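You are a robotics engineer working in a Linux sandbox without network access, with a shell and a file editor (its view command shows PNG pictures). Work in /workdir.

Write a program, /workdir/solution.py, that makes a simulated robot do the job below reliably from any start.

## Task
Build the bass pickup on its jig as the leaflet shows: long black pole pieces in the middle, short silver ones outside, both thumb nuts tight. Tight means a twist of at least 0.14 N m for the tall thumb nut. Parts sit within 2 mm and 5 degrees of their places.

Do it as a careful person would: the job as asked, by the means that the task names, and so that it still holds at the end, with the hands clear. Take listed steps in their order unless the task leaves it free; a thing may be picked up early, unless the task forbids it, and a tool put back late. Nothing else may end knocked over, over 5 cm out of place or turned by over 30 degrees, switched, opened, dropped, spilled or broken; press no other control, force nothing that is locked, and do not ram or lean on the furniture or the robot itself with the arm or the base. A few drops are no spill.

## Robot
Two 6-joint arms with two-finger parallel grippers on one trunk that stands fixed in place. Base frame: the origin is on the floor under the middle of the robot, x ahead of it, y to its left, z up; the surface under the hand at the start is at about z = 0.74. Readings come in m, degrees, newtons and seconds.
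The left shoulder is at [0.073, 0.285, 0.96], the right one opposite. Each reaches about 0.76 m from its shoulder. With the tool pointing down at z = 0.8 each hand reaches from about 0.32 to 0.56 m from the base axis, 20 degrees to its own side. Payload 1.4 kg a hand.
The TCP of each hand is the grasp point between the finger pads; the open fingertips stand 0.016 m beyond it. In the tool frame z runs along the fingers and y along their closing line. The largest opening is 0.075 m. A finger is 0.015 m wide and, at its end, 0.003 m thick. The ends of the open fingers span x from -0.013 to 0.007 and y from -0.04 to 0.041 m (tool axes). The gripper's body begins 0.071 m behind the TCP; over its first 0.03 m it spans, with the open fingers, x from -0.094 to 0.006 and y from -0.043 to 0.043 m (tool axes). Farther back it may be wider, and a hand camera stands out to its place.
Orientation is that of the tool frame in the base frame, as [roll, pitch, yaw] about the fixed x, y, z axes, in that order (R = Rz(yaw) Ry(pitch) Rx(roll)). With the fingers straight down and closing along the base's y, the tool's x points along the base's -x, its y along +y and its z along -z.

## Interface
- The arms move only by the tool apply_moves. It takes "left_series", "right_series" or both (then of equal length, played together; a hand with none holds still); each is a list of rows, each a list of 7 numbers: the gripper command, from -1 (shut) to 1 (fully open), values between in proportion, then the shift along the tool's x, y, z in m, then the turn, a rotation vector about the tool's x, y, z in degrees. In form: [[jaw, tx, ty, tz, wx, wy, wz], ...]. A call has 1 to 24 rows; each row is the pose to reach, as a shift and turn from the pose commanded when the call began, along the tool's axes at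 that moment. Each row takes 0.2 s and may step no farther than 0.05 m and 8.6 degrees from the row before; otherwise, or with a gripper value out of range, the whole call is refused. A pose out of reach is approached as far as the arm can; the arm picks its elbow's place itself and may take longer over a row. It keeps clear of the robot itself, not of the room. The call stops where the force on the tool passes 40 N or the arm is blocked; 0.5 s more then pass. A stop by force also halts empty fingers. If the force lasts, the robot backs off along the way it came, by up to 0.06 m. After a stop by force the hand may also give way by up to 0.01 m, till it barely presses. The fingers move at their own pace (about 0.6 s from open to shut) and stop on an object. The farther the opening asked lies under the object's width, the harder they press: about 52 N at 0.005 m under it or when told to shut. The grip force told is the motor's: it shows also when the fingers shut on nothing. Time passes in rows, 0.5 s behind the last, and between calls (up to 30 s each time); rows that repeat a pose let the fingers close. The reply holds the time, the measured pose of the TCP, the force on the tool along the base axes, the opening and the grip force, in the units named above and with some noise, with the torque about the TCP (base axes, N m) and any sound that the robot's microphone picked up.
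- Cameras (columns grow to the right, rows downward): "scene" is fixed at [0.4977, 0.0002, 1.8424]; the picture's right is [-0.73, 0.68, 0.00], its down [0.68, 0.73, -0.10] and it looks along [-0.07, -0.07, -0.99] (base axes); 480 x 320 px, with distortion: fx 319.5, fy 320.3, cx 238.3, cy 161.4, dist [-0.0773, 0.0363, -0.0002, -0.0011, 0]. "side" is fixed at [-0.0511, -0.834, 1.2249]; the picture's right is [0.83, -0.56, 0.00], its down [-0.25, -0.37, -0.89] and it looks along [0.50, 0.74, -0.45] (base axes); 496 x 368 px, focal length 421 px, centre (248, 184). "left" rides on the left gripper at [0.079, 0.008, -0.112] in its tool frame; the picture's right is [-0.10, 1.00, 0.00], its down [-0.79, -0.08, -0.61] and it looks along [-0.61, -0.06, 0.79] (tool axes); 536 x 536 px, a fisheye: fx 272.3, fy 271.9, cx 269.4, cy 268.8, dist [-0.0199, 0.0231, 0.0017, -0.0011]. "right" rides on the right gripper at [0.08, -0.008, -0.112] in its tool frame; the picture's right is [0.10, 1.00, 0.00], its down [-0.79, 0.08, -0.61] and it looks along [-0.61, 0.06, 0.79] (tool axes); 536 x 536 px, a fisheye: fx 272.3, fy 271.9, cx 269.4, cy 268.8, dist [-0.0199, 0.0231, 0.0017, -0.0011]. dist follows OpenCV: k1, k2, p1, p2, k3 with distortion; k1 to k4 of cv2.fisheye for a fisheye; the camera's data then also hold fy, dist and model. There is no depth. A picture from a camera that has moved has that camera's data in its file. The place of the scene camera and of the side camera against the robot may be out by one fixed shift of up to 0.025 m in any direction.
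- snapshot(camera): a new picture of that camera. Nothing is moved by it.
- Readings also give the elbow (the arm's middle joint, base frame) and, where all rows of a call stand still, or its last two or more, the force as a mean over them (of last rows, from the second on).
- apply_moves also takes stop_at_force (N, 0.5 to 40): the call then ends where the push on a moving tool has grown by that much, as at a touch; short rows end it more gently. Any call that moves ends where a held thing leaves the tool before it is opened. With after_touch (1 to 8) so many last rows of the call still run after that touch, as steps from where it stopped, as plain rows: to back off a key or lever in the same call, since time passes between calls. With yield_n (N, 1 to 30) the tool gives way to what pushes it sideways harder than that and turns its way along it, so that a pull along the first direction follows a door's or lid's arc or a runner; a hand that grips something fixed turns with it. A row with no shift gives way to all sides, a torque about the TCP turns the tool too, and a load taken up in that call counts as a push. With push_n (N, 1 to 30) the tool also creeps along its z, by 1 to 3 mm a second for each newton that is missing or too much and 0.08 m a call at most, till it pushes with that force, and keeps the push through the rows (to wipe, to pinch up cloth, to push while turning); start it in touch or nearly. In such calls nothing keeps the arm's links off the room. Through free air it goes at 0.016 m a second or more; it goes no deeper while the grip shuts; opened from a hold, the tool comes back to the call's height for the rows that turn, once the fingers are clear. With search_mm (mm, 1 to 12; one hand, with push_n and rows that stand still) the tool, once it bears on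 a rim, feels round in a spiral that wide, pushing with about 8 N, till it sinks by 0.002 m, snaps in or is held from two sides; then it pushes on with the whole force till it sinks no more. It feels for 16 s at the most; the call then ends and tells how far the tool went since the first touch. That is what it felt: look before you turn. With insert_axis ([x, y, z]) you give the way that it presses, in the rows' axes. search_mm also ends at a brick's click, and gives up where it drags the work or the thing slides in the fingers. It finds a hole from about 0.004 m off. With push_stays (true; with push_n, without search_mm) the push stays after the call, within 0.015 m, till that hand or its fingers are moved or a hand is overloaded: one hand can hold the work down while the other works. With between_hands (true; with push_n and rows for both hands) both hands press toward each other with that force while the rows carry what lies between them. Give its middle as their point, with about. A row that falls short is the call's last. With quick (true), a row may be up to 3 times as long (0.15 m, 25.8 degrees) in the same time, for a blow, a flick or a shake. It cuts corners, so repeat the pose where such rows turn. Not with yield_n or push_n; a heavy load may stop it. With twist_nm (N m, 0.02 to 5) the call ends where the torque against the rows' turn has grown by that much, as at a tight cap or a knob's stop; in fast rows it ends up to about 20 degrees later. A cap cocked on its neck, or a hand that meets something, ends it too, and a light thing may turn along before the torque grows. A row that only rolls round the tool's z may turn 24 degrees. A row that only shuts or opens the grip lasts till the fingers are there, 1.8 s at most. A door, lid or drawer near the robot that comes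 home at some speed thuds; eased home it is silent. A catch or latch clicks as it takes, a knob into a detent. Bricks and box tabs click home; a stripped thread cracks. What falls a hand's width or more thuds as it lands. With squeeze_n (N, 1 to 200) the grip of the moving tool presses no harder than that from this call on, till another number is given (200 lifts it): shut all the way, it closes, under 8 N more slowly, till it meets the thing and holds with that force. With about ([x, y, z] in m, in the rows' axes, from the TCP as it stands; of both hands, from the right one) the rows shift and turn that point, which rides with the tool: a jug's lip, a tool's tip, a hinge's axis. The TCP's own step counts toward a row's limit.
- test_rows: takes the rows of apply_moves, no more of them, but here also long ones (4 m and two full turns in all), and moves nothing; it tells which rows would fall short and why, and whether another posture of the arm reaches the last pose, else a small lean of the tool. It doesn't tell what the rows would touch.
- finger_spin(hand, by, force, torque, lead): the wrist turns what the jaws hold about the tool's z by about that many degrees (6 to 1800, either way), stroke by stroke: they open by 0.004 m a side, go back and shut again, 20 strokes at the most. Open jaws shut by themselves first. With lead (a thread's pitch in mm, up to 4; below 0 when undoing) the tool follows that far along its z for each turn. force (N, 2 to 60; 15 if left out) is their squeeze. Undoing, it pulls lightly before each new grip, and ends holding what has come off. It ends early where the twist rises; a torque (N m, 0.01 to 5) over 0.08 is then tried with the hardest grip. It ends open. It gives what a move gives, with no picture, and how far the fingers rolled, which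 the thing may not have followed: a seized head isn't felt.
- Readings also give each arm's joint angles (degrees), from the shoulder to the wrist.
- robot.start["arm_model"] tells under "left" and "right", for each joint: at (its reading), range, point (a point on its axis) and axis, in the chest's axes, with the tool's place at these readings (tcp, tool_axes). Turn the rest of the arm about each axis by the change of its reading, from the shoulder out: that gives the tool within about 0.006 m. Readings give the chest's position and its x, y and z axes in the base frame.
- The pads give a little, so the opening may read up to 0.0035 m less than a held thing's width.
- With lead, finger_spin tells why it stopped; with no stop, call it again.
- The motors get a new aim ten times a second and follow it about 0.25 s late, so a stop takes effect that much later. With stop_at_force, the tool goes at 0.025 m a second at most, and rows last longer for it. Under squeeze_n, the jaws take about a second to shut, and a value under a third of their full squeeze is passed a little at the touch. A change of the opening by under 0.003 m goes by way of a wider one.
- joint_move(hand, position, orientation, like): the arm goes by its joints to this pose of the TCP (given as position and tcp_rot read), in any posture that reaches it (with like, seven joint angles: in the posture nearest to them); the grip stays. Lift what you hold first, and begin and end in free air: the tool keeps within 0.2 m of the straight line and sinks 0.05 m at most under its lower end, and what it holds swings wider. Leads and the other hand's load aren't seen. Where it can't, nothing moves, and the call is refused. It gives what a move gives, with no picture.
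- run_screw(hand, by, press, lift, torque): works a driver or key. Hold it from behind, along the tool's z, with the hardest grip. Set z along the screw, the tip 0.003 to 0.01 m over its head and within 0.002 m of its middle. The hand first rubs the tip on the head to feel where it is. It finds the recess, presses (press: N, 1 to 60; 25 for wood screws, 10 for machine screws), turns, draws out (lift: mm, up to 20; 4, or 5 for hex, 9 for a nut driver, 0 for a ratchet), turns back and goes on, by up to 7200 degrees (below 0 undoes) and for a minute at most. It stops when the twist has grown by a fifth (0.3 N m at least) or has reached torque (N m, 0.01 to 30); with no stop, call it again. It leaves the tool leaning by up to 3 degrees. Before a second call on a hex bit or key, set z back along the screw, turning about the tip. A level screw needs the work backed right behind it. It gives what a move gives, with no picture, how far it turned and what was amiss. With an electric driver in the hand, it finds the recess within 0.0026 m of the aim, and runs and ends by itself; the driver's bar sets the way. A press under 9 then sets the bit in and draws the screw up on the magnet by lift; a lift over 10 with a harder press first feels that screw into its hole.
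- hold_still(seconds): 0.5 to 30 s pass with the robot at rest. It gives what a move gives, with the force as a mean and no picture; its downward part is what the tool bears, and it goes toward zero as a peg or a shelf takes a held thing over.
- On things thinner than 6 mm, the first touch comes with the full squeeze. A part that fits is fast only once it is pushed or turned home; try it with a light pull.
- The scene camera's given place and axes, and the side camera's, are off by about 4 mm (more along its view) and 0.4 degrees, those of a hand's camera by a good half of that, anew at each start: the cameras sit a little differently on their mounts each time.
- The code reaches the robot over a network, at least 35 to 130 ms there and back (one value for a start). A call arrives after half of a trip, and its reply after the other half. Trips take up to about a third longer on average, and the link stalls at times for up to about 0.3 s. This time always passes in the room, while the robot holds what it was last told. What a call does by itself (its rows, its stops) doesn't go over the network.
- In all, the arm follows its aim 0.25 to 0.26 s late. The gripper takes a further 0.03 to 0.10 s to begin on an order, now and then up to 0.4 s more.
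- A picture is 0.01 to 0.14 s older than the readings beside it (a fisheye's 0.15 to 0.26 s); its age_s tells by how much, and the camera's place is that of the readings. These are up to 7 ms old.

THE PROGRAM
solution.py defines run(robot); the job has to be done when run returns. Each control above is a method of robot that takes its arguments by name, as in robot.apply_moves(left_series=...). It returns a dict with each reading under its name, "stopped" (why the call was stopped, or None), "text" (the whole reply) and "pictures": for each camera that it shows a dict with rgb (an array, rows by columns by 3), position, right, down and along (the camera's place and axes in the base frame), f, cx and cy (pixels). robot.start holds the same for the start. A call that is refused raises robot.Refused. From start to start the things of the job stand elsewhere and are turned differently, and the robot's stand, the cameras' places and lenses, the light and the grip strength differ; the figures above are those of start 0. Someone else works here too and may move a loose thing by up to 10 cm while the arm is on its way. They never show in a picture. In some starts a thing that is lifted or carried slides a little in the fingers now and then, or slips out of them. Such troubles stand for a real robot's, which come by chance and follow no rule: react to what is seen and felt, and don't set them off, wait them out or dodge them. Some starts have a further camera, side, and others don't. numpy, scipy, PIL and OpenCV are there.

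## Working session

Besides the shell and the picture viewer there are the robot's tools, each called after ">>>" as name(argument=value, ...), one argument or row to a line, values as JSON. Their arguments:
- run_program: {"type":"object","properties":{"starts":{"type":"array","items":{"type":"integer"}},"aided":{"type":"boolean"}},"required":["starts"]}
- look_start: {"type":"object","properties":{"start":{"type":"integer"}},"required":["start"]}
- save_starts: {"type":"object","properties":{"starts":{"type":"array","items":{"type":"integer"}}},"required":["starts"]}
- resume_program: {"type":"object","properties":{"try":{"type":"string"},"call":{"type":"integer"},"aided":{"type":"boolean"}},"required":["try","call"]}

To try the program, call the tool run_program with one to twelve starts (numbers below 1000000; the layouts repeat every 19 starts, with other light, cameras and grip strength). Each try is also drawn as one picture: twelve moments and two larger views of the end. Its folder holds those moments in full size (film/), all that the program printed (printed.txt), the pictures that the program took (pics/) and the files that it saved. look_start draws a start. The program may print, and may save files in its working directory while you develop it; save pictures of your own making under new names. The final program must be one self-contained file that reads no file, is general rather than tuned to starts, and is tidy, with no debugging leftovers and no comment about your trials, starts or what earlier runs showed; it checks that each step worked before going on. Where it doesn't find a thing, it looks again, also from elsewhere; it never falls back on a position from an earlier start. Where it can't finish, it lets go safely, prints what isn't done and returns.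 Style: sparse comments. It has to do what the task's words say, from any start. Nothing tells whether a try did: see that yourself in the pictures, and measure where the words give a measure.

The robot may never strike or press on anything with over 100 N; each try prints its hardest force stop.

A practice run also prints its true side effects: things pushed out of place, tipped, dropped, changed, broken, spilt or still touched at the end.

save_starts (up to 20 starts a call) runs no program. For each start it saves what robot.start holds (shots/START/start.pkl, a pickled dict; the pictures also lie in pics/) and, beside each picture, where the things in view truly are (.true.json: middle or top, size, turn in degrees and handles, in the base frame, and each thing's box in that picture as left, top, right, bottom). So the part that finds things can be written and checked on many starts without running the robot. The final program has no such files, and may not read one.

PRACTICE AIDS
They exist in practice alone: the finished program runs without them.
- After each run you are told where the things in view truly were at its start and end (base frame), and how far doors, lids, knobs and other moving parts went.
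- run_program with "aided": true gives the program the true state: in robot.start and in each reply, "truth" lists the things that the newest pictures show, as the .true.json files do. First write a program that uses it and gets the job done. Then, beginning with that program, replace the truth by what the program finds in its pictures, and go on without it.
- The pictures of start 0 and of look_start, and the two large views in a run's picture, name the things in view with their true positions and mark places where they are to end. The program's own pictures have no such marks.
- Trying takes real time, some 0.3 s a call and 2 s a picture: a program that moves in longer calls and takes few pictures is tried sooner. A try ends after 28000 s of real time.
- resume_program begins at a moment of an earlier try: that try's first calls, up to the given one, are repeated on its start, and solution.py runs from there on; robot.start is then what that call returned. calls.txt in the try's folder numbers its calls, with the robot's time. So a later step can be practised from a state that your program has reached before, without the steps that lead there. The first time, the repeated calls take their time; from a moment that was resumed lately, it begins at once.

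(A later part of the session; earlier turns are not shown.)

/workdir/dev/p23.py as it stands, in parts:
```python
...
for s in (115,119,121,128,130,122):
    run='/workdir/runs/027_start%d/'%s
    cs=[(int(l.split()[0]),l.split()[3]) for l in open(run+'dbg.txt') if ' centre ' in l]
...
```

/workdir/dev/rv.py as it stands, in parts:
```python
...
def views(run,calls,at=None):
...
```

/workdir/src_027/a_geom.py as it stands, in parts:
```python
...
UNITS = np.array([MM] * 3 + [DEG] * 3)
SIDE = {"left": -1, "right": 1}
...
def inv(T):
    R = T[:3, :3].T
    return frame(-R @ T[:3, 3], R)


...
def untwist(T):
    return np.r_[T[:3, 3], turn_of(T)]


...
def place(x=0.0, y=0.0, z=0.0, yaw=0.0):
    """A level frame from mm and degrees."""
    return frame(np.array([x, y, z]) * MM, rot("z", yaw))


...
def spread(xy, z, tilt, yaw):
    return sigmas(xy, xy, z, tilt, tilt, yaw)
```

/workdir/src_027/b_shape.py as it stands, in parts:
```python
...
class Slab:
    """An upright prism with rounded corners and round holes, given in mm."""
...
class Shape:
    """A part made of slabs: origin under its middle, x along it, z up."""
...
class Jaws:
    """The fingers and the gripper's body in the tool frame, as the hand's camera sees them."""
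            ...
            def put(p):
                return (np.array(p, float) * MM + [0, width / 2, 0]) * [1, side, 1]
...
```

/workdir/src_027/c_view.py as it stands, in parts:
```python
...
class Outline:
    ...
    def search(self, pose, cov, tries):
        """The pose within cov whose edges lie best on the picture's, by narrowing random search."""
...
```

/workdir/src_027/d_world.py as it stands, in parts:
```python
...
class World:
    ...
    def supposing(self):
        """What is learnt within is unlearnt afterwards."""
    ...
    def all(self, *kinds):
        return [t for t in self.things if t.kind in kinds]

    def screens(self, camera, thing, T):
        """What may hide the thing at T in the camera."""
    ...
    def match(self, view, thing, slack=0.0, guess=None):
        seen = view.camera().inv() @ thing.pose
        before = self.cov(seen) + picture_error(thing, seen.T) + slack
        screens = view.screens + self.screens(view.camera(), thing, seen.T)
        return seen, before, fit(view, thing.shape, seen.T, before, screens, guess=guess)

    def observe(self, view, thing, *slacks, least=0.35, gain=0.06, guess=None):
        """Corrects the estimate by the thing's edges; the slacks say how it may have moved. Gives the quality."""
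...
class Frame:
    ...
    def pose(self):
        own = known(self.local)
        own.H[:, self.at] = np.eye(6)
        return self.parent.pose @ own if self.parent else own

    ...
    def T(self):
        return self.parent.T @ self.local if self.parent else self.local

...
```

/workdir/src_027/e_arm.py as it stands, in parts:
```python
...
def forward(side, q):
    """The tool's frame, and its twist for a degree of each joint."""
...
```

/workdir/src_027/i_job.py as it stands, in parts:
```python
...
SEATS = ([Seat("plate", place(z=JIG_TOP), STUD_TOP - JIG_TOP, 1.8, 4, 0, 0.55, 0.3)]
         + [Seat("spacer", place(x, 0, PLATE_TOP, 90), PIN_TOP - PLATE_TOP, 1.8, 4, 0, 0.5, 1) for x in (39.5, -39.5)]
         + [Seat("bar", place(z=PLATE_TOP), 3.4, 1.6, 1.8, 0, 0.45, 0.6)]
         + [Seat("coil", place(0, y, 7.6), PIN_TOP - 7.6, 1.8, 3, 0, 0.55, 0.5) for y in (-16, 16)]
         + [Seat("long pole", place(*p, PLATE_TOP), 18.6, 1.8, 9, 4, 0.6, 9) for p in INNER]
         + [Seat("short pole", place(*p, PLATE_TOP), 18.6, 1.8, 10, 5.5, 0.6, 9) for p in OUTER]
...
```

```bash
cd /workdir/dev; cat p17.py; cat hp.py; cat rv.py | head -40; sed -n 185,209p ../src/b_shape.py
```

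```text
from rv import *
import re
for s in (95,97,99,101,103,105,106,107,108,110,112,113):
    run='024_start%d'%s;L=open('/workdir/runs/%s/dbg.txt'%run).read().split('\n')
    c=int([l for l in L if 'DONE 3 ' in l][0].split()[0]);way=[l for l in L if ' way bar' in l][-1];low=[l for l in L if ' lowered' in l and int(l.split()[0])<c][-1]
    like=float(re.findall(r' y(-?\d+) ',way)[1]);pitch=re.findall(r' p(-?\d+) ',way)[1]
    job=ck(run,c);pm=picmap(run);arm=[a for a in job.arms if a.name in pm[c].split('/')[-1]][0]
    v=arm.view(loadpic(pm[c]));w=job.world;bar=w.all('bar')[0];plate=w.all('plate')[0];goal=SEATS[3].T@place(yaw=like)
    bar.put(plate.pose@goal,spread(1.5,.05,.05,1),plate);q=w.observe(v,bar)
    f=lambda T,g:(untwist(inv(g)@T)/UNITS).round(1)[[0,1,5]]
    J=job.jig.T@SEATS[0].T
    print(s,arm.name[0],'p',pitch,'plate yaw',round(yaw_of(plate.T)),'like',like,'q%.2f'%q,'bar/plate',f(bar.T,plate.T@goal),'room',((bar.T[:2,3]-J[:2,3])/MM).round(1),'plate room',((plate.T[:2,3]-J[:2,3])/MM).round(1),low[13:])
# data set of held poles from a run
from rep import *
import re
from base import loadpic,grid,save
def ck(run,call):
    c=max(n for n in [int(f[-8:-4]) for f in glob.glob('/workdir/runs/%s/ck/*.pkl'%run)] if n<=call)
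    return restore(None,run,c)[0]
def picks(run,kinds=('long pole','short pole')):
    L=open('/workdir/runs/%s/dbg.txt'%run).read().split('\n');out=[]
    for i,l in enumerate(L):
        m=re.match(r' *(\d+) way ([a-z ]+)\(.*?,([\d.]+)\) <(\w+) w\S+ p(\S+) ',l)
        if not m or m[2] not in kinds or float(m[3])>10: continue
        d=dict(run=run,kind=m[2],arm=m[4],pitch=int(m[5]),pics=[],call=int(m[1]),tap=None,notes=[]);on=False
        for l in L[i+1:]:
            if ' way ' in l or 'MISHAP' in l: break
            if ' tap ' in l: d['tap']='True' in l;break
            if ' grasp ' in l: d['miss']=np.array(l.split('[')[1].split(']')[0].split(),float)
            if ' width ' in l: d['width']=float(l.split()[-1]);on=True
            k=re.search(r'see (\d+) ',l)
            if k and on and 'pole' in l: d['pics'].append(int(k[1]));d['notes'].append(l.split()[-1])
        if d['pics']: out.append(d)
    return out
def setup(d):
    job=ck(d['run'],d['call']);arm=[a for a in job.arms if a.name==d['arm']][0];arm.width=d['width']*MM
    hold=[h for h in holds(d['kind']) if abs(np.arcsin(-h.G[2,0])/DEG-d['pitch'])<1][0]
    x=d['miss']*UNITS;R=hold.G[:3,:3];A=np.array([[1,0,0],[0,1,0],[0,0,1.]])
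    G=frame(hold.G[:3,3]-x[:3]*[1,0,1],turn(-x[3:]*[0,1,0])@R)
    return arm,hold,inv(G)
import functools
@functools.cache
def picmap(run):
    calls=[int(l.split()[0]) for l in open('/workdir/runs/%s/calls.txt'%run) if 'snapshot' in l and l.split()[0].isdigit()]
    files=sorted([f for f in glob.glob('/workdir/runs/%s/pics/*.png'%run) if '/000_' not in f],key=lambda f:int(f.split('/')[-1].split('_')[0]))
    return dict(zip(calls,files))
def picture(d,arm,c): return arm.view(loadpic(picmap(d['run'])[c]))
RUNS=['023_start%d'%s for s in (1,3,4,5,7,9,10,11,12,14,16)]
def crop(v,ms,text,k=7,box=None):
    uv=v.lens(apply(ms[0].pose,ms[0].outline.p));c=(uv.min(0)+uv.max(0))/2;x0,y0=int(c[0])-22,int(c[1])-32
    im=cv2.resize((255*(v.rgb[y0:y0+64,x0:x0+44]/255)**.6).astype(np.uint8),None,fx=k,fy=k,interpolation=cv2.INTER_CUBIC)
    for m,col in zip(ms,((0,255,0),(0,200,255))):
        for (u,vv),w in zip(v.lens(apply(m.pose,m.outline.p)),getattr(m.outline,'weight',np.zeros(999))):
            cv2.circle(im,(int(((u-x0+.5)*k-.5)*16),int(((vv-y0+.5)*k-.5)*16)),14,col if w>.3 else (255,0,0),-1,cv2.LINE_AA,4)
    cv2.putText(im,text,(4,14),0,.45,(255,255,0),1,cv2.LINE_AA);return im
# rebuild views of a run offline
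from hp import *
def views(run,calls,at=None):
    job=ck(run,at or calls[0]);pm=picmap(run);V=[]
    for c in calls:
        pic=loadpic(pm[c]);arm=[a for a in job.arms if a.name in pm[c].split('/')[-1]][0]
        p0=loadpic('/workdir/runs/%s/pics/000_%s.png'%(run,arm.name)) if os.path.exists('/workdir/runs/%s/pics/000_%s.png'%(run,arm.name)) else None
        R=np.array([[.1*arm.side,1,0],[-.79,.08*arm.side,-.61],[-.61,.06*arm.side,.79]]).T
        st=pickle.load(open('/workdir/shots/%d/start.pkl'%(int(run.split('start')[1])%19),'rb'));M=inv(read_pose(st,arm.name))@View(st['pictures'][arm.name]).T
        T=View(pic).T@inv(M);q=inverse(arm.side,T)
        arm.take({arm.name+'_gripper_width':.075,arm.name+'_joint angles':np.insert(q,2,0),arm.name+'_position':T[:3,3],arm.name+'_tcp_rot':Rotation.from_matrix(T[:3,:3]).as_euler('xyz',degrees=True)})
        V.append(job.world.keep(job.with_jig(arm.view(pic))))
    return job,V
def verbose():
    r0=Finder.rate
    def rate(s,kind,pose,cov):
        r=r0(s,kind,pose,cov)
        if r[0]>.2: print('   rate',kind,(pose.T[:3,3]*1e3-[0,0,740]).round(),round(tilt_of(pose.T)),round(r[0],2))
        return r
    Finder.rate=rate
G['trace']=lambda *a:print(*a) if 'found' in a[0] else None
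if __name__=='__main__':
    run=sys.argv[1];job,V=views(run,list(map(int,sys.argv[2].split(','))));verbose()
    print([t for t in job.world.things if not t.seat]);p=np.array(list(map(float,sys.argv[3].split(','))))*MM
    for t in list(job.world.things):
        if len(sys.argv)>4 and t.kind==sys.argv[4] and not t.seat: job.world.forget(t)
    t0=time.time();Finder(job.world,V).search(around(p,.135),True);print(time.time()-t0)


SHAPES = {
    "jig": Shape([Slab(184.1, 79.8, 0, 2, JIG_TOP)] + [disc(4.8, JIG_TOP, STUD_TOP, p) for p in STUDS]
                 + [disc(6.8, JIG_TOP, 21.1, p, rims="t") for p in mirrored(82, 29.8)], 2.0),
    "tray": Shape([Slab(130, 170.4, 0, 0, 5.4)]
                  + [Slab(4.7, 21.7, 0, 5.4, 14, (x, 63.6)) for x in (-45, -20, 20, 45)]
                  + [Slab(5.7, width, 0, 5.4, 14, (x, y)) for x in (-25, 25)
                     for y, width in ((20.6, 23.6), (-39.7, 49.8))], 2.5),
    "rack": Shape([Slab(121.8, 61.9, 4, 5, 12.1, holes=bores(RACK_HOLES, 10.6), rims="t"),
                   Slab(121.8, 61.9, 0, 0, 5, rims="b")], 2.0),
    "leaflet": Shape([Slab(420, 281, 0, -60, 0, rims="t", flanked=False)], 6.0),
    "plate": Shape([Slab(98, 59, 4.2, 0, PLATE_TOP), Slab(137, 17.1, 6.1, 0, PLATE_TOP, holes=bores(STUDS, 5.5))]
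                   + [disc(2.5, PLATE_TOP, PIN_TOP, p) for p in PINS]
                   + [Slab(6, 1.5, 0, PLATE_TOP, 4.8, p) for p in mirrored(19, 11.7)]),
    "spacer": Shape([Slab(48, 8, 0, 0, 5.9, holes=bores(mirrored(16, 0), 3.3))], 1.0),
    "bar": Shape([Slab(69, 21, 0, 0, 6)], 1.2),
    "coil": Shape([Slab(90, 20.7, 9.1, 11.4, 12.6, holes=COIL_HOLES + bores(mirrored(39.5, 0), 3.6), rims="t"),
                   Slab(88, 18.7, 9.1, 1.2, 11.4, holes=COIL_HOLES, rims=""), Slab(90, 20.7, 9.1, 0, 1.2, rims="b")]),
    "long pole": pole(28, 8.7, 8.5, 0.65),
    "short pole": pole(25, 9.45, 8.4, 0.4),
    "shell": Shape([Slab(98.1, 59.1, 4.2, 0, 21.5, holes=bores(INNER + OUTER, 10.4)),
                    Slab(137, 17.1, 6.2, 0, 3, holes=bores(STUDS, 5.5))]),
    "nut": Shape([disc(11.5, 0, 19), disc(20, 19, 28.5)], 1.2),
}
```

```bash
cd /workdir/dev; cat rep.py | head -20; cat > p24.py <<'E'
from rv import *
import re
res={}
for s in (115,117,119,121,123,128,130,122,127,132,129,124):
    run='027_start%d'%s;L=open('/workdir/runs/%s/dbg.txt'%run).read().split('\n')
    c=int([l for l in L if ' centre ' in l][0].split()[0]);done=int([l for l in L if 'DONE 3 ' in l][0].split()[0])
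    way=[l for l in L if ' way bar' in l][-1];like=float(re.findall(r' y(-?\d+) ',way)[1]);goal=SEATS[3].T@place(yaw=like)
    job,(v,)=views(run,[c],done);w=job.world;bar=w.all('bar')[0];plate=w.all('plate')[0]
    v.screens=[(Jaws(.035),v.screens[0][1])]
    for t in w.all('plate','spacer'): w.observe(v,t)
    out=[]
    for dims in ((69,21,6),(69,20.8,6),(68.8,20.8,5.9),(68,21,6)):
        bar.shape=Shape([Slab(dims[0],dims[1],0,0,dims[2])],1.2);r=[]
        for cov in (spread(2,.05,.05,1),spread(2,3,.05,1)):
            with w.supposing():
                bar.put(plate.pose@goal,cov,plate)
                for k in range(2): q=w.observe(v,bar)
                x=untwist(inv(goal)@bar.local)/UNITS;r+=[x[0]] if not r else [x[0],x[2],q]
        out.append(r);res.setdefault(dims,[]).append(r)
    print(s,re.findall(r' p(-?\d+) ',way)[1],*[np.array(o) for o in out])
for k in res: print(k,np.mean(res[k],0),np.std(res[k],0))
E
python3 p24.py
```

```text
# replays recorded replies: from rep import *; robot=Replay(dir)
import pickle,os,sys,glob,time,json,numpy as np
G={'__name__':'sol'};exec(open('/workdir/solution.py').read(),G);globals().update({k:v for k,v in G.items() if not k.startswith('__')})
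def records(run):
    d=glob.glob('/workdir/runs/'+run)[0]
    return pickle.load(open(d+'/start.pkl','rb')),[pickle.load(open(f,'rb')) for f in sorted(glob.glob(d+'/rec/*.pkl'))]
class Stub:
    def __init__(s,start): s.start=start
def replay_views(run):
    """yields (job, arm, view) for each hand picture"""
    start,rec=records(run);job=Job(Stub(start))
    for arm in job.arms: arm.find_mount(arm.view(start['pictures'][arm.name]))
    for name,r in rec:
        if name!='snapshot':
            for arm in job.arms:
                q=np.array(r[arm.name+'_joint angles'])[[0,1,3,4,5,6]]
                if np.abs(q-arm.q).max()>0.3: arm.take(r)
        else:
            for arm in job.arms:
                if arm.name in r['pictures']: yield job,arm,arm.view(r['pictures'][arm.name])
115 40 [-1.3215 -0.8127 -0.2607  0.6117] [-1.4047 -1.692   0.1575  0.6093] [-1.3153 -1.8569  0.2776  0.6051] [-1.8623 -1.0284 -0.4011  0.6084]
117 30 [-1.3642  0.5696 -1.5917  0.5789] [-1.3687 -0.4756 -0.748   0.5593] [-1.3527 -0.4087 -0.7912  0.571 ] [-1.8728 -0.206  -1.3291  0.5874]
119 25 [-1.322   0.2062 -0.935   0.6777] [-1.3573 -1.049  -0.2795  0.6958] [-1.3247 -1.206  -0.1061  0.6955] [-1.7349  0.6368 -0.9043  0.6529]
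121 5 [-1.3688 -1.0086 -0.6184  0.6167] [-1.3769 -1.185  -0.3325  0.6803] [-1.3909 -1.4337  0.0711  0.69  ] [-1.8782 -0.6032 -2.1143  0.6103]
123 -5 [-0.7875 -1.3024  2.8732  0.446 ] [-0.7923 -1.3865  3.2161  0.538 ] [-0.8697 -1.543   3.6172  0.5151] [-1.2893 -1.296   0.062   0.563 ]
128 45 [-1.0504 -0.4377 -0.2485  0.6679] [-1.2026 -1.3514  0.0565  0.6883] [-1.0155 -1.4051  0.1553  0.6817] [-1.4878 -0.9288 -0.2856  0.64  ]
130 15 [-1.3191 -1.1662 -0.1853  0.6728] [-1.3304 -1.4561  0.1526  0.705 ] [-1.3225 -1.6122  0.3647  0.6979] [-1.8355 -1.9479  0.233   0.5815]
122 45 [-0.9308 -0.6555 -0.1066  0.593 ] [-1.0109 -1.4131  0.1516  0.6067] [-0.8398 -1.4772  0.2485  0.6049] [-1.495  -1.0544 -0.1843  0.5689]
127 20 [ 0.5857  1.2763 -0.8531  0.7196] [ 0.5643 -0.0974  0.9276  0.6553] [ 0.5207 -0.2428  1.0753  0.6304] [ 0.0844  0.5971 -0.6141  0.6463]
132 10 [-0.7348 -1.3168  1.2009  0.532 ] [-0.7466 -1.8997  2.4213  0.5459] [-0.7907 -1.8073  2.0864  0.5492] [-0.098  -0.9025  1.685   0.4805]
129 10 [-1.5216 -0.58   -1.1161  0.6535] [-1.5327 -0.9054 -0.7456  0.7027] [-1.5322 -1.3266 -0.286   0.6886] [-1.9744 -0.0788 -2.2383  0.6245]
124 25 [-1.4736 -1.5633  0.0857  0.7052] [-1.5113 -2.1027  0.5369  0.7123] [-1.4824  0.2776  0.8386  0.6681] [-1.9777 -2.1568  0.2156  0.6642]
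(69, 21, 6) [-1.0507 -0.5659 -0.1463  0.6229] [0.5538 0.8177 1.1324 0.0748]
(69, 20.8, 6) [-1.0892 -1.2512  0.4595  0.6416] [0.5571 0.5427 1.1619 0.0635]
(68.8, 20.8, 5.9) [-1.0597 -1.1702  0.6293  0.6331] [0.5369 0.645  1.1389 0.0608]
(68, 21, 6) [-1.4518 -0.7474 -0.4896  0.6023] [0.6787 0.8388 1.0322 0.0487]
```

```bash
cd /workdir/dev; cat ../runs/02[47]_start*/dbg.txt | awk '/ way /{k=$3" "$4; sub(/\(.*/,"",k)} / lowered /{l=$0; sub(/.*\[/,"",l); split(l,a," "); s=s" "a[3]; n++; next} / see /{next} {if(n>1)print k":"s; s="";n=0}' | sort | head -40; grep -v " see " ../runs/027_start129/dbg.txt | awk '$1>=484 && $1<=560' | grep -v "stops so far" | cut -c1-210; grep -E "^(52[89]|53[0-3])\.0" ../runs/027_start129/moves.txt | awk '{printf "%s q:", $1; for(i=4;i<=9;i++)printf " %.1f",$i; printf " | moved"; for(i=22;i<=27;i++)printf " %.1f",$i; print ""}'
```

```text
long pole: 15.6 15.68
 484 tap [-1.41 -0.16 -3.68 -0.14  0.63  0.22] True
 485 lowered [-1.31  0.01  4.96 -0.08  0.42  0.26]
 486 down [-1.38 -0.1   4.71 -0.08  0.37  0.22]
 489 plugged [0.58 0.57 0.53] 0.05
 490 pressed [-0.3   1.92  1.35] 0.99
 491 DONE 12 short pole 683 1688
 491 checkpoint
 491 way short pole(298,-177,4.7,-108,90.0) <right w10@0 p-40 y-180 o24 c1.7> <right w10@0 p-40 y-15 o24 c2.0> (array([ 0.26, -0.05]), np.float64(0.0))
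 503 grasp [-0.65 -0.68 -0.65  0.39  0.58  0.14]
 504 width 8.0
 515 way short pole(255,-48,-0.0,-15,0.0) <left w10@0 p15 y-75 o24 c0.1> <left w10@0 p15 y-135 o24 c0.5> False
 526 grasp [-0.71  0.38  0.02  0.23  0.12 -0.16]
 527 width 7.9
 531 MISHAP stopped in row 22 (left hand): the force on the tool passed its limit at 40 N (the readings are from after the stop)
 540 way short pole(364,35,-0.0,60,0.0) <left w10@0 p15 y165 o24 c0.1> <left w10@0 p15 y-135 o24 c0.5> False
 551 grasp [-0.76  0.98  0.36  0.34  0.08 -0.32]
 552 width 0.2
 554 MISHAP the fingers missed the short pole
 555 search_at [0.36 0.03 0.75] short pole
528.000 q: 61.6 36.3 104.5 23.3 82.7 -27.8 | moved 0.2 -3.6 -2.0 5.5 0.0 -0.0
532.000 q: 38.4 74.1 32.6 84.6 93.5 -7.1 | moved 0.5 -0.2 -4.1 -0.6 -1.2 0.9
533.000 q: 38.8 73.9 28.5 84.0 92.3 -6.2 | moved -16.6 -31.2 72.1 -44.7 -34.9 85.5
```

View /workdir/runs/027_start129/film.png

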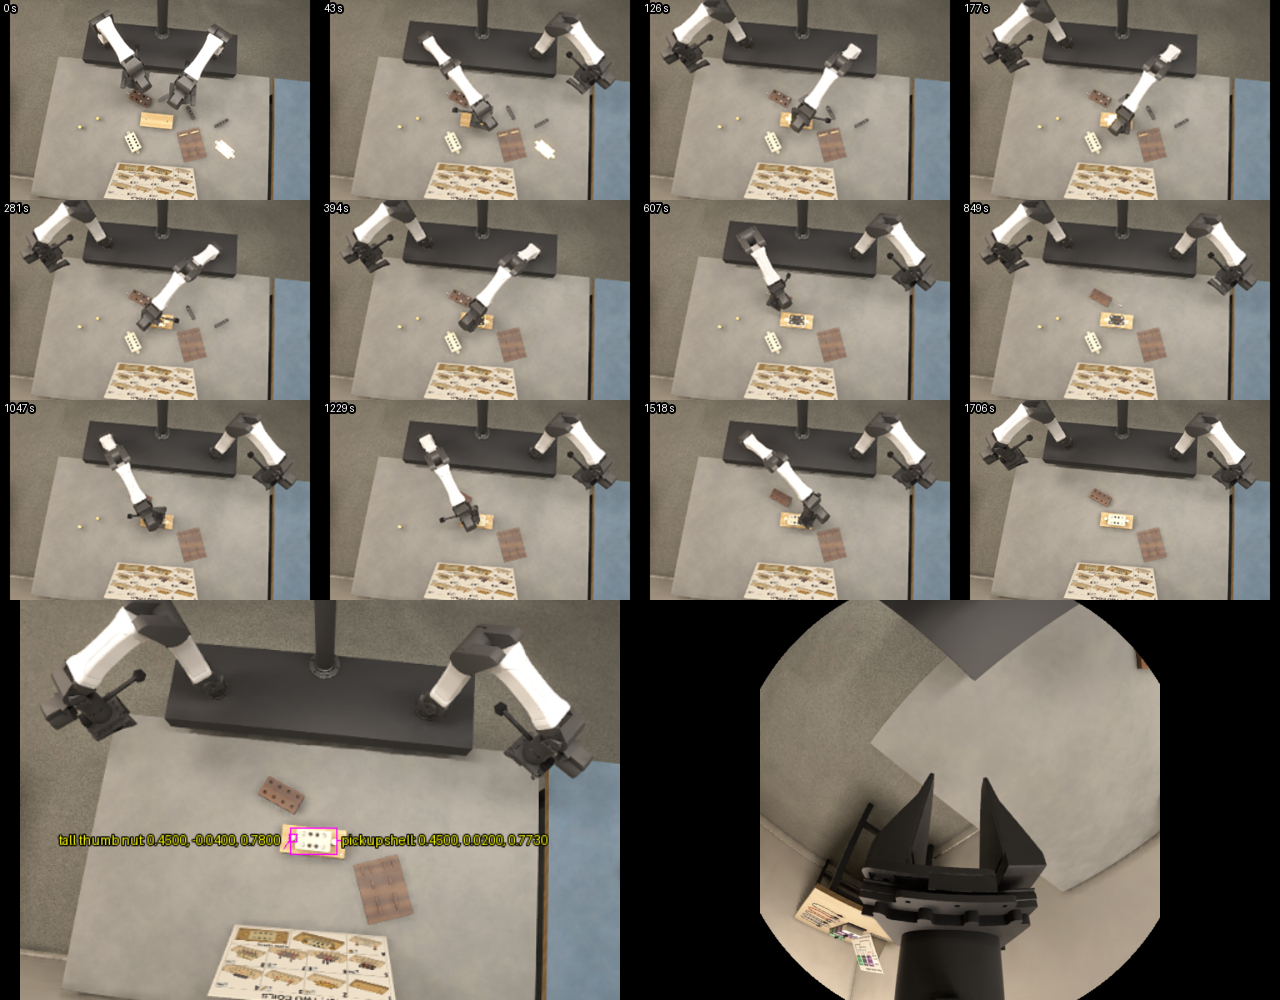

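```bash
cd /workdir/dev; awk '$1>=524 && $1<=575' ../runs/027_start129/dbg.txt | grep -v "stops so far" | cut -c1-150; sed -n '528,533p' ../runs/027_start129/calls.txt; python3 - <<'E'
exec(''.join(open('/workdir/src/'+f).read() for f in ['a_geom.py','b_shape.py','c_view.py','d_world.py','e_arm.py']))
np.set_printoptions(precision=3,suppress=True)
print(forward(SIDE['left'],np.array([38.4,74.1,32.6,84.6,93.5,-7.1]))[0])
E
python3 ov2.py 129:526,529,536,540,551 -r 027 -b 170,110,370,330 -z 1.5 -c 5
```

```text
 526    see 523 l rack:0.80(0.8,0.1) shortpole*:0.51(8.1,0.0)
 526    see 526 l rack:0.78(1.4,0.2) shortpole:0.47(7.9,0.0)
 526 grasp [-0.71  0.38  0.02  0.23  0.12 -0.16]
 527 width 7.9
 530    see 529 l shortpole**:0.70(53.4,48.0)
 531 MISHAP stopped in row 22 (left hand): the force on the tool passed its limit at 40 N (the readings are from after the stop)
 536    see 535 l jig:0.77(4.1,0.4) shortpole:0.52(10.0,0.2)
 540    see 540 l jig:0.78(0.4,0.1) rack:0.62(2.7,0.2) shortpole:0.31(7.5,0.0)
 540 way short pole(364,35,-0.0,60,0.0) <left w10@0 p15 y165 o24 c0.1> <left w10@0 p15 y-135 o24 c0.5> False
 545    see 544 l jig:0.75(0.4,0.0) rack:0.70(0.3,0.1) shortpole:0.20(3.8,0.0)
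 547    see 546 l jig:0.70(1.1,0.2) rack:0.57(0.1,0.0) shortpole:0.18(4.4,0.0)
 549    see 548 l jig:0.70(0.5,0.1) rack*:0.61(0.8,0.8) shortpole:0.14(3.4,0.0)
 551    see 551 l jig:0.67(1.2,0.1) rack:0.58(0.1,0.1) shortpole:0.18(3.3,0.0)
 551 grasp [-0.76  0.98  0.36  0.34  0.08 -0.32]
 552 width 0.2
 554 MISHAP the fingers missed the short pole
 555 search_at [0.36 0.03 0.75] short pole
 561   found short pole(352,19,4.7,-115,90.0) 0.41 0.18050504 -0.030587122
 561 way short pole(352,19,4.7,-115,90.0) <left w10@0 p-90 y-180 o24 c0.0> <left w10@0 p-90 y-180 o24 c0.0> (array([0.33, 0.06]), np.float64(59.999999
 566    see 565 l jig:0.75(0.2,0.1) rack*:0.68(0.1,0.6) shortpole:0.27(4.4,0.4)
 568    see 567 l jig:0.71(0.2,0.1) rack:0.69(0.1,0.1) shortpole:0.29(1.8,0.6)
 570    see 569 l jig:0.68(0.2,0.1) rack:0.65(0.4,0.1) shortpole*:0.46(5.0,2.3)
 571    see 571 l jig:0.68(1.8,0.3) rack:0.71(0.6,0.2) shortpole:0.52(3.1,0.1)
 571 grasp [ 1.17 -0.04 -0.29  0.11  0.11  0.47]
 572 width 8.1
 575    see 574 l shortpole:0.46(7.3,0.4)
528 754.8 s apply_moves
529 754.9 s snapshot
530 760.2 s apply_moves
531 761.0 s joint_move
532 762.7 s apply_moves
533 767.3 s apply_moves
[[-0.685  0.72  -0.115  0.411]
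 [ 0.7    0.694  0.169  0.041]
 [ 0.202  0.035 -0.979  0.793]
 [ 0.     0.     0.     1.   ]]
```

View /workdir/v/a.png

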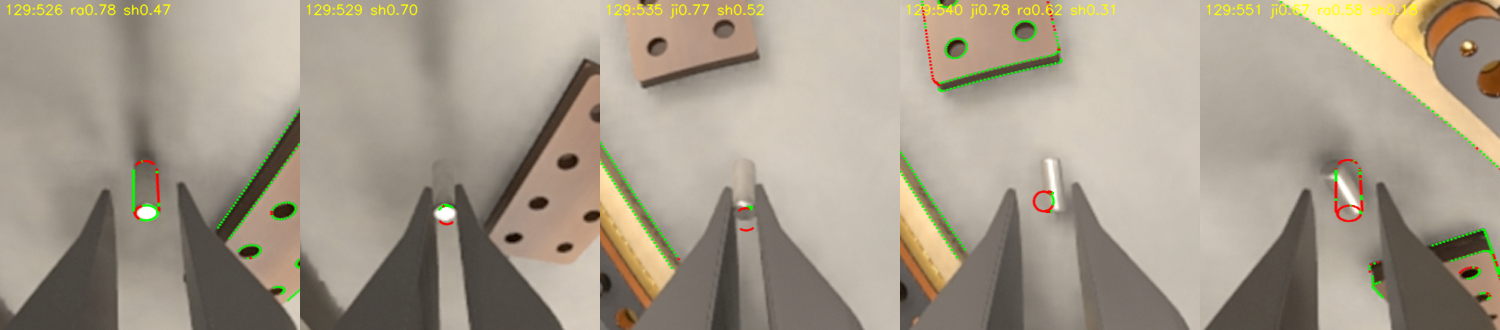

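```bash
cd /workdir/dev; python3 - <<'E'
import glob,re
for f in sorted(glob.glob('/workdir/runs/02[47]_start*/dbg.txt')):
    held=None;L=open(f).read().split('\n')
    for i,l in enumerate(L):
        m=re.match(r' *\d+ way ([a-z ]+)\(',l)
        if m: kind=m[1].replace(' ','');held=None
        if re.match(r' *\d+ width',l): held=kind
        if 'MISHAP' in l or ' lowered' in l: held=None
        if held and ' see ' in l:
            m=re.search(r' %s(\**):([\d.]+)\(([\d.]+),([\d.]+)\)$'%held,l)
            if m and (float(m[3])>9 or float(m[4])>9) and float(m[2])>=.3:
                nxt=[x for x in L[i+1:] if re.search('MISHAP|DONE| way ',x)][:1]
                print(f.split('/')[3][4:],l.split()[2],held,m[1],m[2],m[3],m[4],'->',nxt[0][:60] if nxt else '')
E
sed -n 60,150p ../src/c_view.py
```

```text
start95 339 longpole  0.59 9.2 0.5 ->  358 DONE 8 long pole 353 1356
start95 345 longpole  0.59 9.5 0.1 ->  358 DONE 8 long pole 353 1356
start119 312 longpole * 0.55 11.3 5.9 ->  327 DONE 7 long pole 394 1038
start119 314 longpole  0.69 9.7 0.6 ->  327 DONE 7 long pole 394 1038
start119 316 longpole  0.70 10.1 0.0 ->  327 DONE 7 long pole 394 1038
start121 307 longpole ** 0.64 11.1 5.4 ->  331 DONE 7 long pole 481 1137
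start121 309 longpole  0.67 10.9 0.2 ->  331 DONE 7 long pole 481 1137
start124 308 longpole  0.55 11.1 0.1 ->  321 DONE 6 long pole 430 1097
start124 310 longpole  0.46 10.1 0.1 ->  321 DONE 6 long pole 430 1097
start124 937 nut  0.55 9.3 0.1 ->  938 way nut(307,-101,-0.1,-60,0.0) <left w20@0 p20 y-15 o34
start129 506 shortpole * 0.70 10.0 6.9 ->  515 way short pole(255,-48,-0.0,-15,0.0) <left w10@0 p15 y-
start129 514 shortpole  0.66 11.1 0.0 ->  515 way short pole(255,-48,-0.0,-15,0.0) <left w10@0 p15 y-
start129 529 shortpole ** 0.70 53.4 48.0 ->  531 MISHAP stopped in row 22 (left hand): the force on the 
start129 582 shortpole  0.43 22.5 0.1 ->  583 way short pole(348,80,4.7,60,90.0) <left w10@0 p-40 y0 
start132 388 longpole  0.54 9.7 0.8 ->  401 DONE 9 long pole 376 1360

    def __init__(self, view, shape, pose, screens=()):
        """pose takes the shape to the camera; screens are (shape, pose in the camera) that may hide it."""
        self.view = view
        p, t, out = shape.edges(inv(pose)[:3, 3])
        probe = apply(pose, p + out * 0.12 * MM)
        keep = view.within(view.lens(probe))
        for other, T in screens:
            back = inv(T)
            keep[keep] = ~other.blocks(apply(back, probe[keep]), back[:3, 3], 0.8 * MM * isinstance(other, Jaws))
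        self.p, self.t = p[keep], t[keep]

    def project(self, pose):
        """Pixels, their normals, and how the pixels move with a twist of the shape."""
        p, e = apply(pose, self.p), 1e-5
        uv = self.view.lens(p)
        by_shift = np.stack([self.view.lens(p + e * pose[:3, k]) - uv for k in range(3)], -1) / e
        by_turn = np.cross(self.p[:, None, :], by_shift)
        t = unit(np.einsum("nij,nj->ni", by_shift, self.t))
        return uv, np.c_[t[:, 1], -t[:, 0]], np.concatenate([by_shift, by_turn], -1)

    def reach(self, pose, cov):
        """How many pixels the edges may be off."""
        J = self.project(pose)[2]
        return np.sqrt(np.einsum("nia,ab,nib->", J, cov, J) / len(J))

    def search(self, pose, cov, tries):
        """The pose within cov whose edges lie best on the picture's, by narrowing random search."""
        uv, n, J = self.project(pose)
        pick = RNG.permutation(len(uv))[:220]
        uv, n, J = uv[pick], n[pick], J[pick]
        weights = np.c_[n[:, 0] ** 2, 2 * n[:, 0] * n[:, 1], n[:, 1] ** 2].astype(np.float32)
        root = np.linalg.cholesky(cov)
        J = J @ root
        reach, axes = np.linalg.eigh(np.einsum("nia,nib->ab", J, J) / len(uv))
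        reach = np.sqrt(np.maximum(reach, 1e-9))
        J = (J @ axes).reshape(-1, 6).T.astype(np.float32)
        x = RNG.normal(size=(tries, 6)) * 1.2
        x[0] = 0
        for blur in (3.0, 3.0, 2.0, 2.0, 1.2, 1.2, 1.2):
            if blur > 1.2 and reach[-1] < blur:
                continue
            at = uv.astype(np.float32) + (x.astype(np.float32) @ J).reshape(len(x), -1, 2)
            score = np.einsum("hnk,nk->h", self.view.sample(at, self.view.slope(blur), cv2.INTER_LINEAR), weights)
            score = score / len(uv) - 0.004 * (x ** 2).sum(1)
            best = x[np.argsort(-score)[:int(tries / 100 * blur)]]
            noise = RNG.normal(size=(tries // 3, 6)) * np.minimum(0.5 * blur / reach, 0.6)
            x = np.vstack([best, best[RNG.integers(len(best), size=len(noise))] + noise])
        return pose @ twist(root @ axes @ x[0])

    def peaks(self, uv, n, reach):
        """The three clearest edges along each normal: their offsets and strengths."""
        s = np.arange(-reach - 0.5, reach + 0.51, 0.25)
        line = uv[:, None] + s[None, :, None] * n[:, None]
        t = np.c_[-n[:, 1], n[:, 0]][:, None]
        colour = sum(self.view.sample(line + k * t) for k in (-0.8, 0, 0.8)) / 3
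        step = np.linalg.norm(colour[:, 4:] - colour[:, :-4], axis=-1)
        a, b, c = step[:, :-2], step[:, 1:-1], step[:, 2:]
        top = (b > a) & (b >= c)
        where = s[3:-3] + 0.125 * (a - c) / np.where(top, a - 2 * b + c, -1)
        g = b / np.sqrt(colour[:, 3:-3].mean(-1).clip(0) + 30)
        strength = np.where(top, g * g / (g * g + 1.0), 0) * (g / (g.max(1, keepdims=True) + 1e-6)) ** 0.5
        order = np.argsort(-strength, 1)[:, :3]
        return np.take_along_axis(where, order, 1), np.take_along_axis(strength, order, 1)

    def refine(self, pose, prior, cov, widths):
        """Draws the edges onto the picture's. Gives the pose, its covariance and each point's weight."""
        uv, n, J = self.project(pose)
        J = np.einsum("ni,nia->na", n, J)
        where, strength = self.peaks(uv, n, 2 * widths[0])
        info, offset, x = np.linalg.inv(cov), untwist(inv(prior) @ pose), np.zeros(6)
        rows = np.arange(len(uv))
        for width in np.repeat(widths, 2):
            w = strength * np.exp(-0.5 * ((where - (J @ x)[:, None]) / width) ** 2)
            k = w.argmax(1)
            w, target = w[rows, k], where[rows, k]
            A = J.T * w / EDGE_NOISE ** 2
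            x = np.linalg.solve(A @ J + info, A @ target - info @ offset)
        return pose @ twist(x), np.linalg.inv(A @ J + info), w


EDGE_NOISE = 1.0
RNG = np.random.default_rng(0)


Match = collections.namedtuple("Match", "pose cov quality outline")


def fit(view, shape, prior, cov, screens=(), tries=1200, guess=None):
    """The shape's pose in the camera, its covariance, and the share of its edges that were found."""
    pose = prior if guess is None else guess
```

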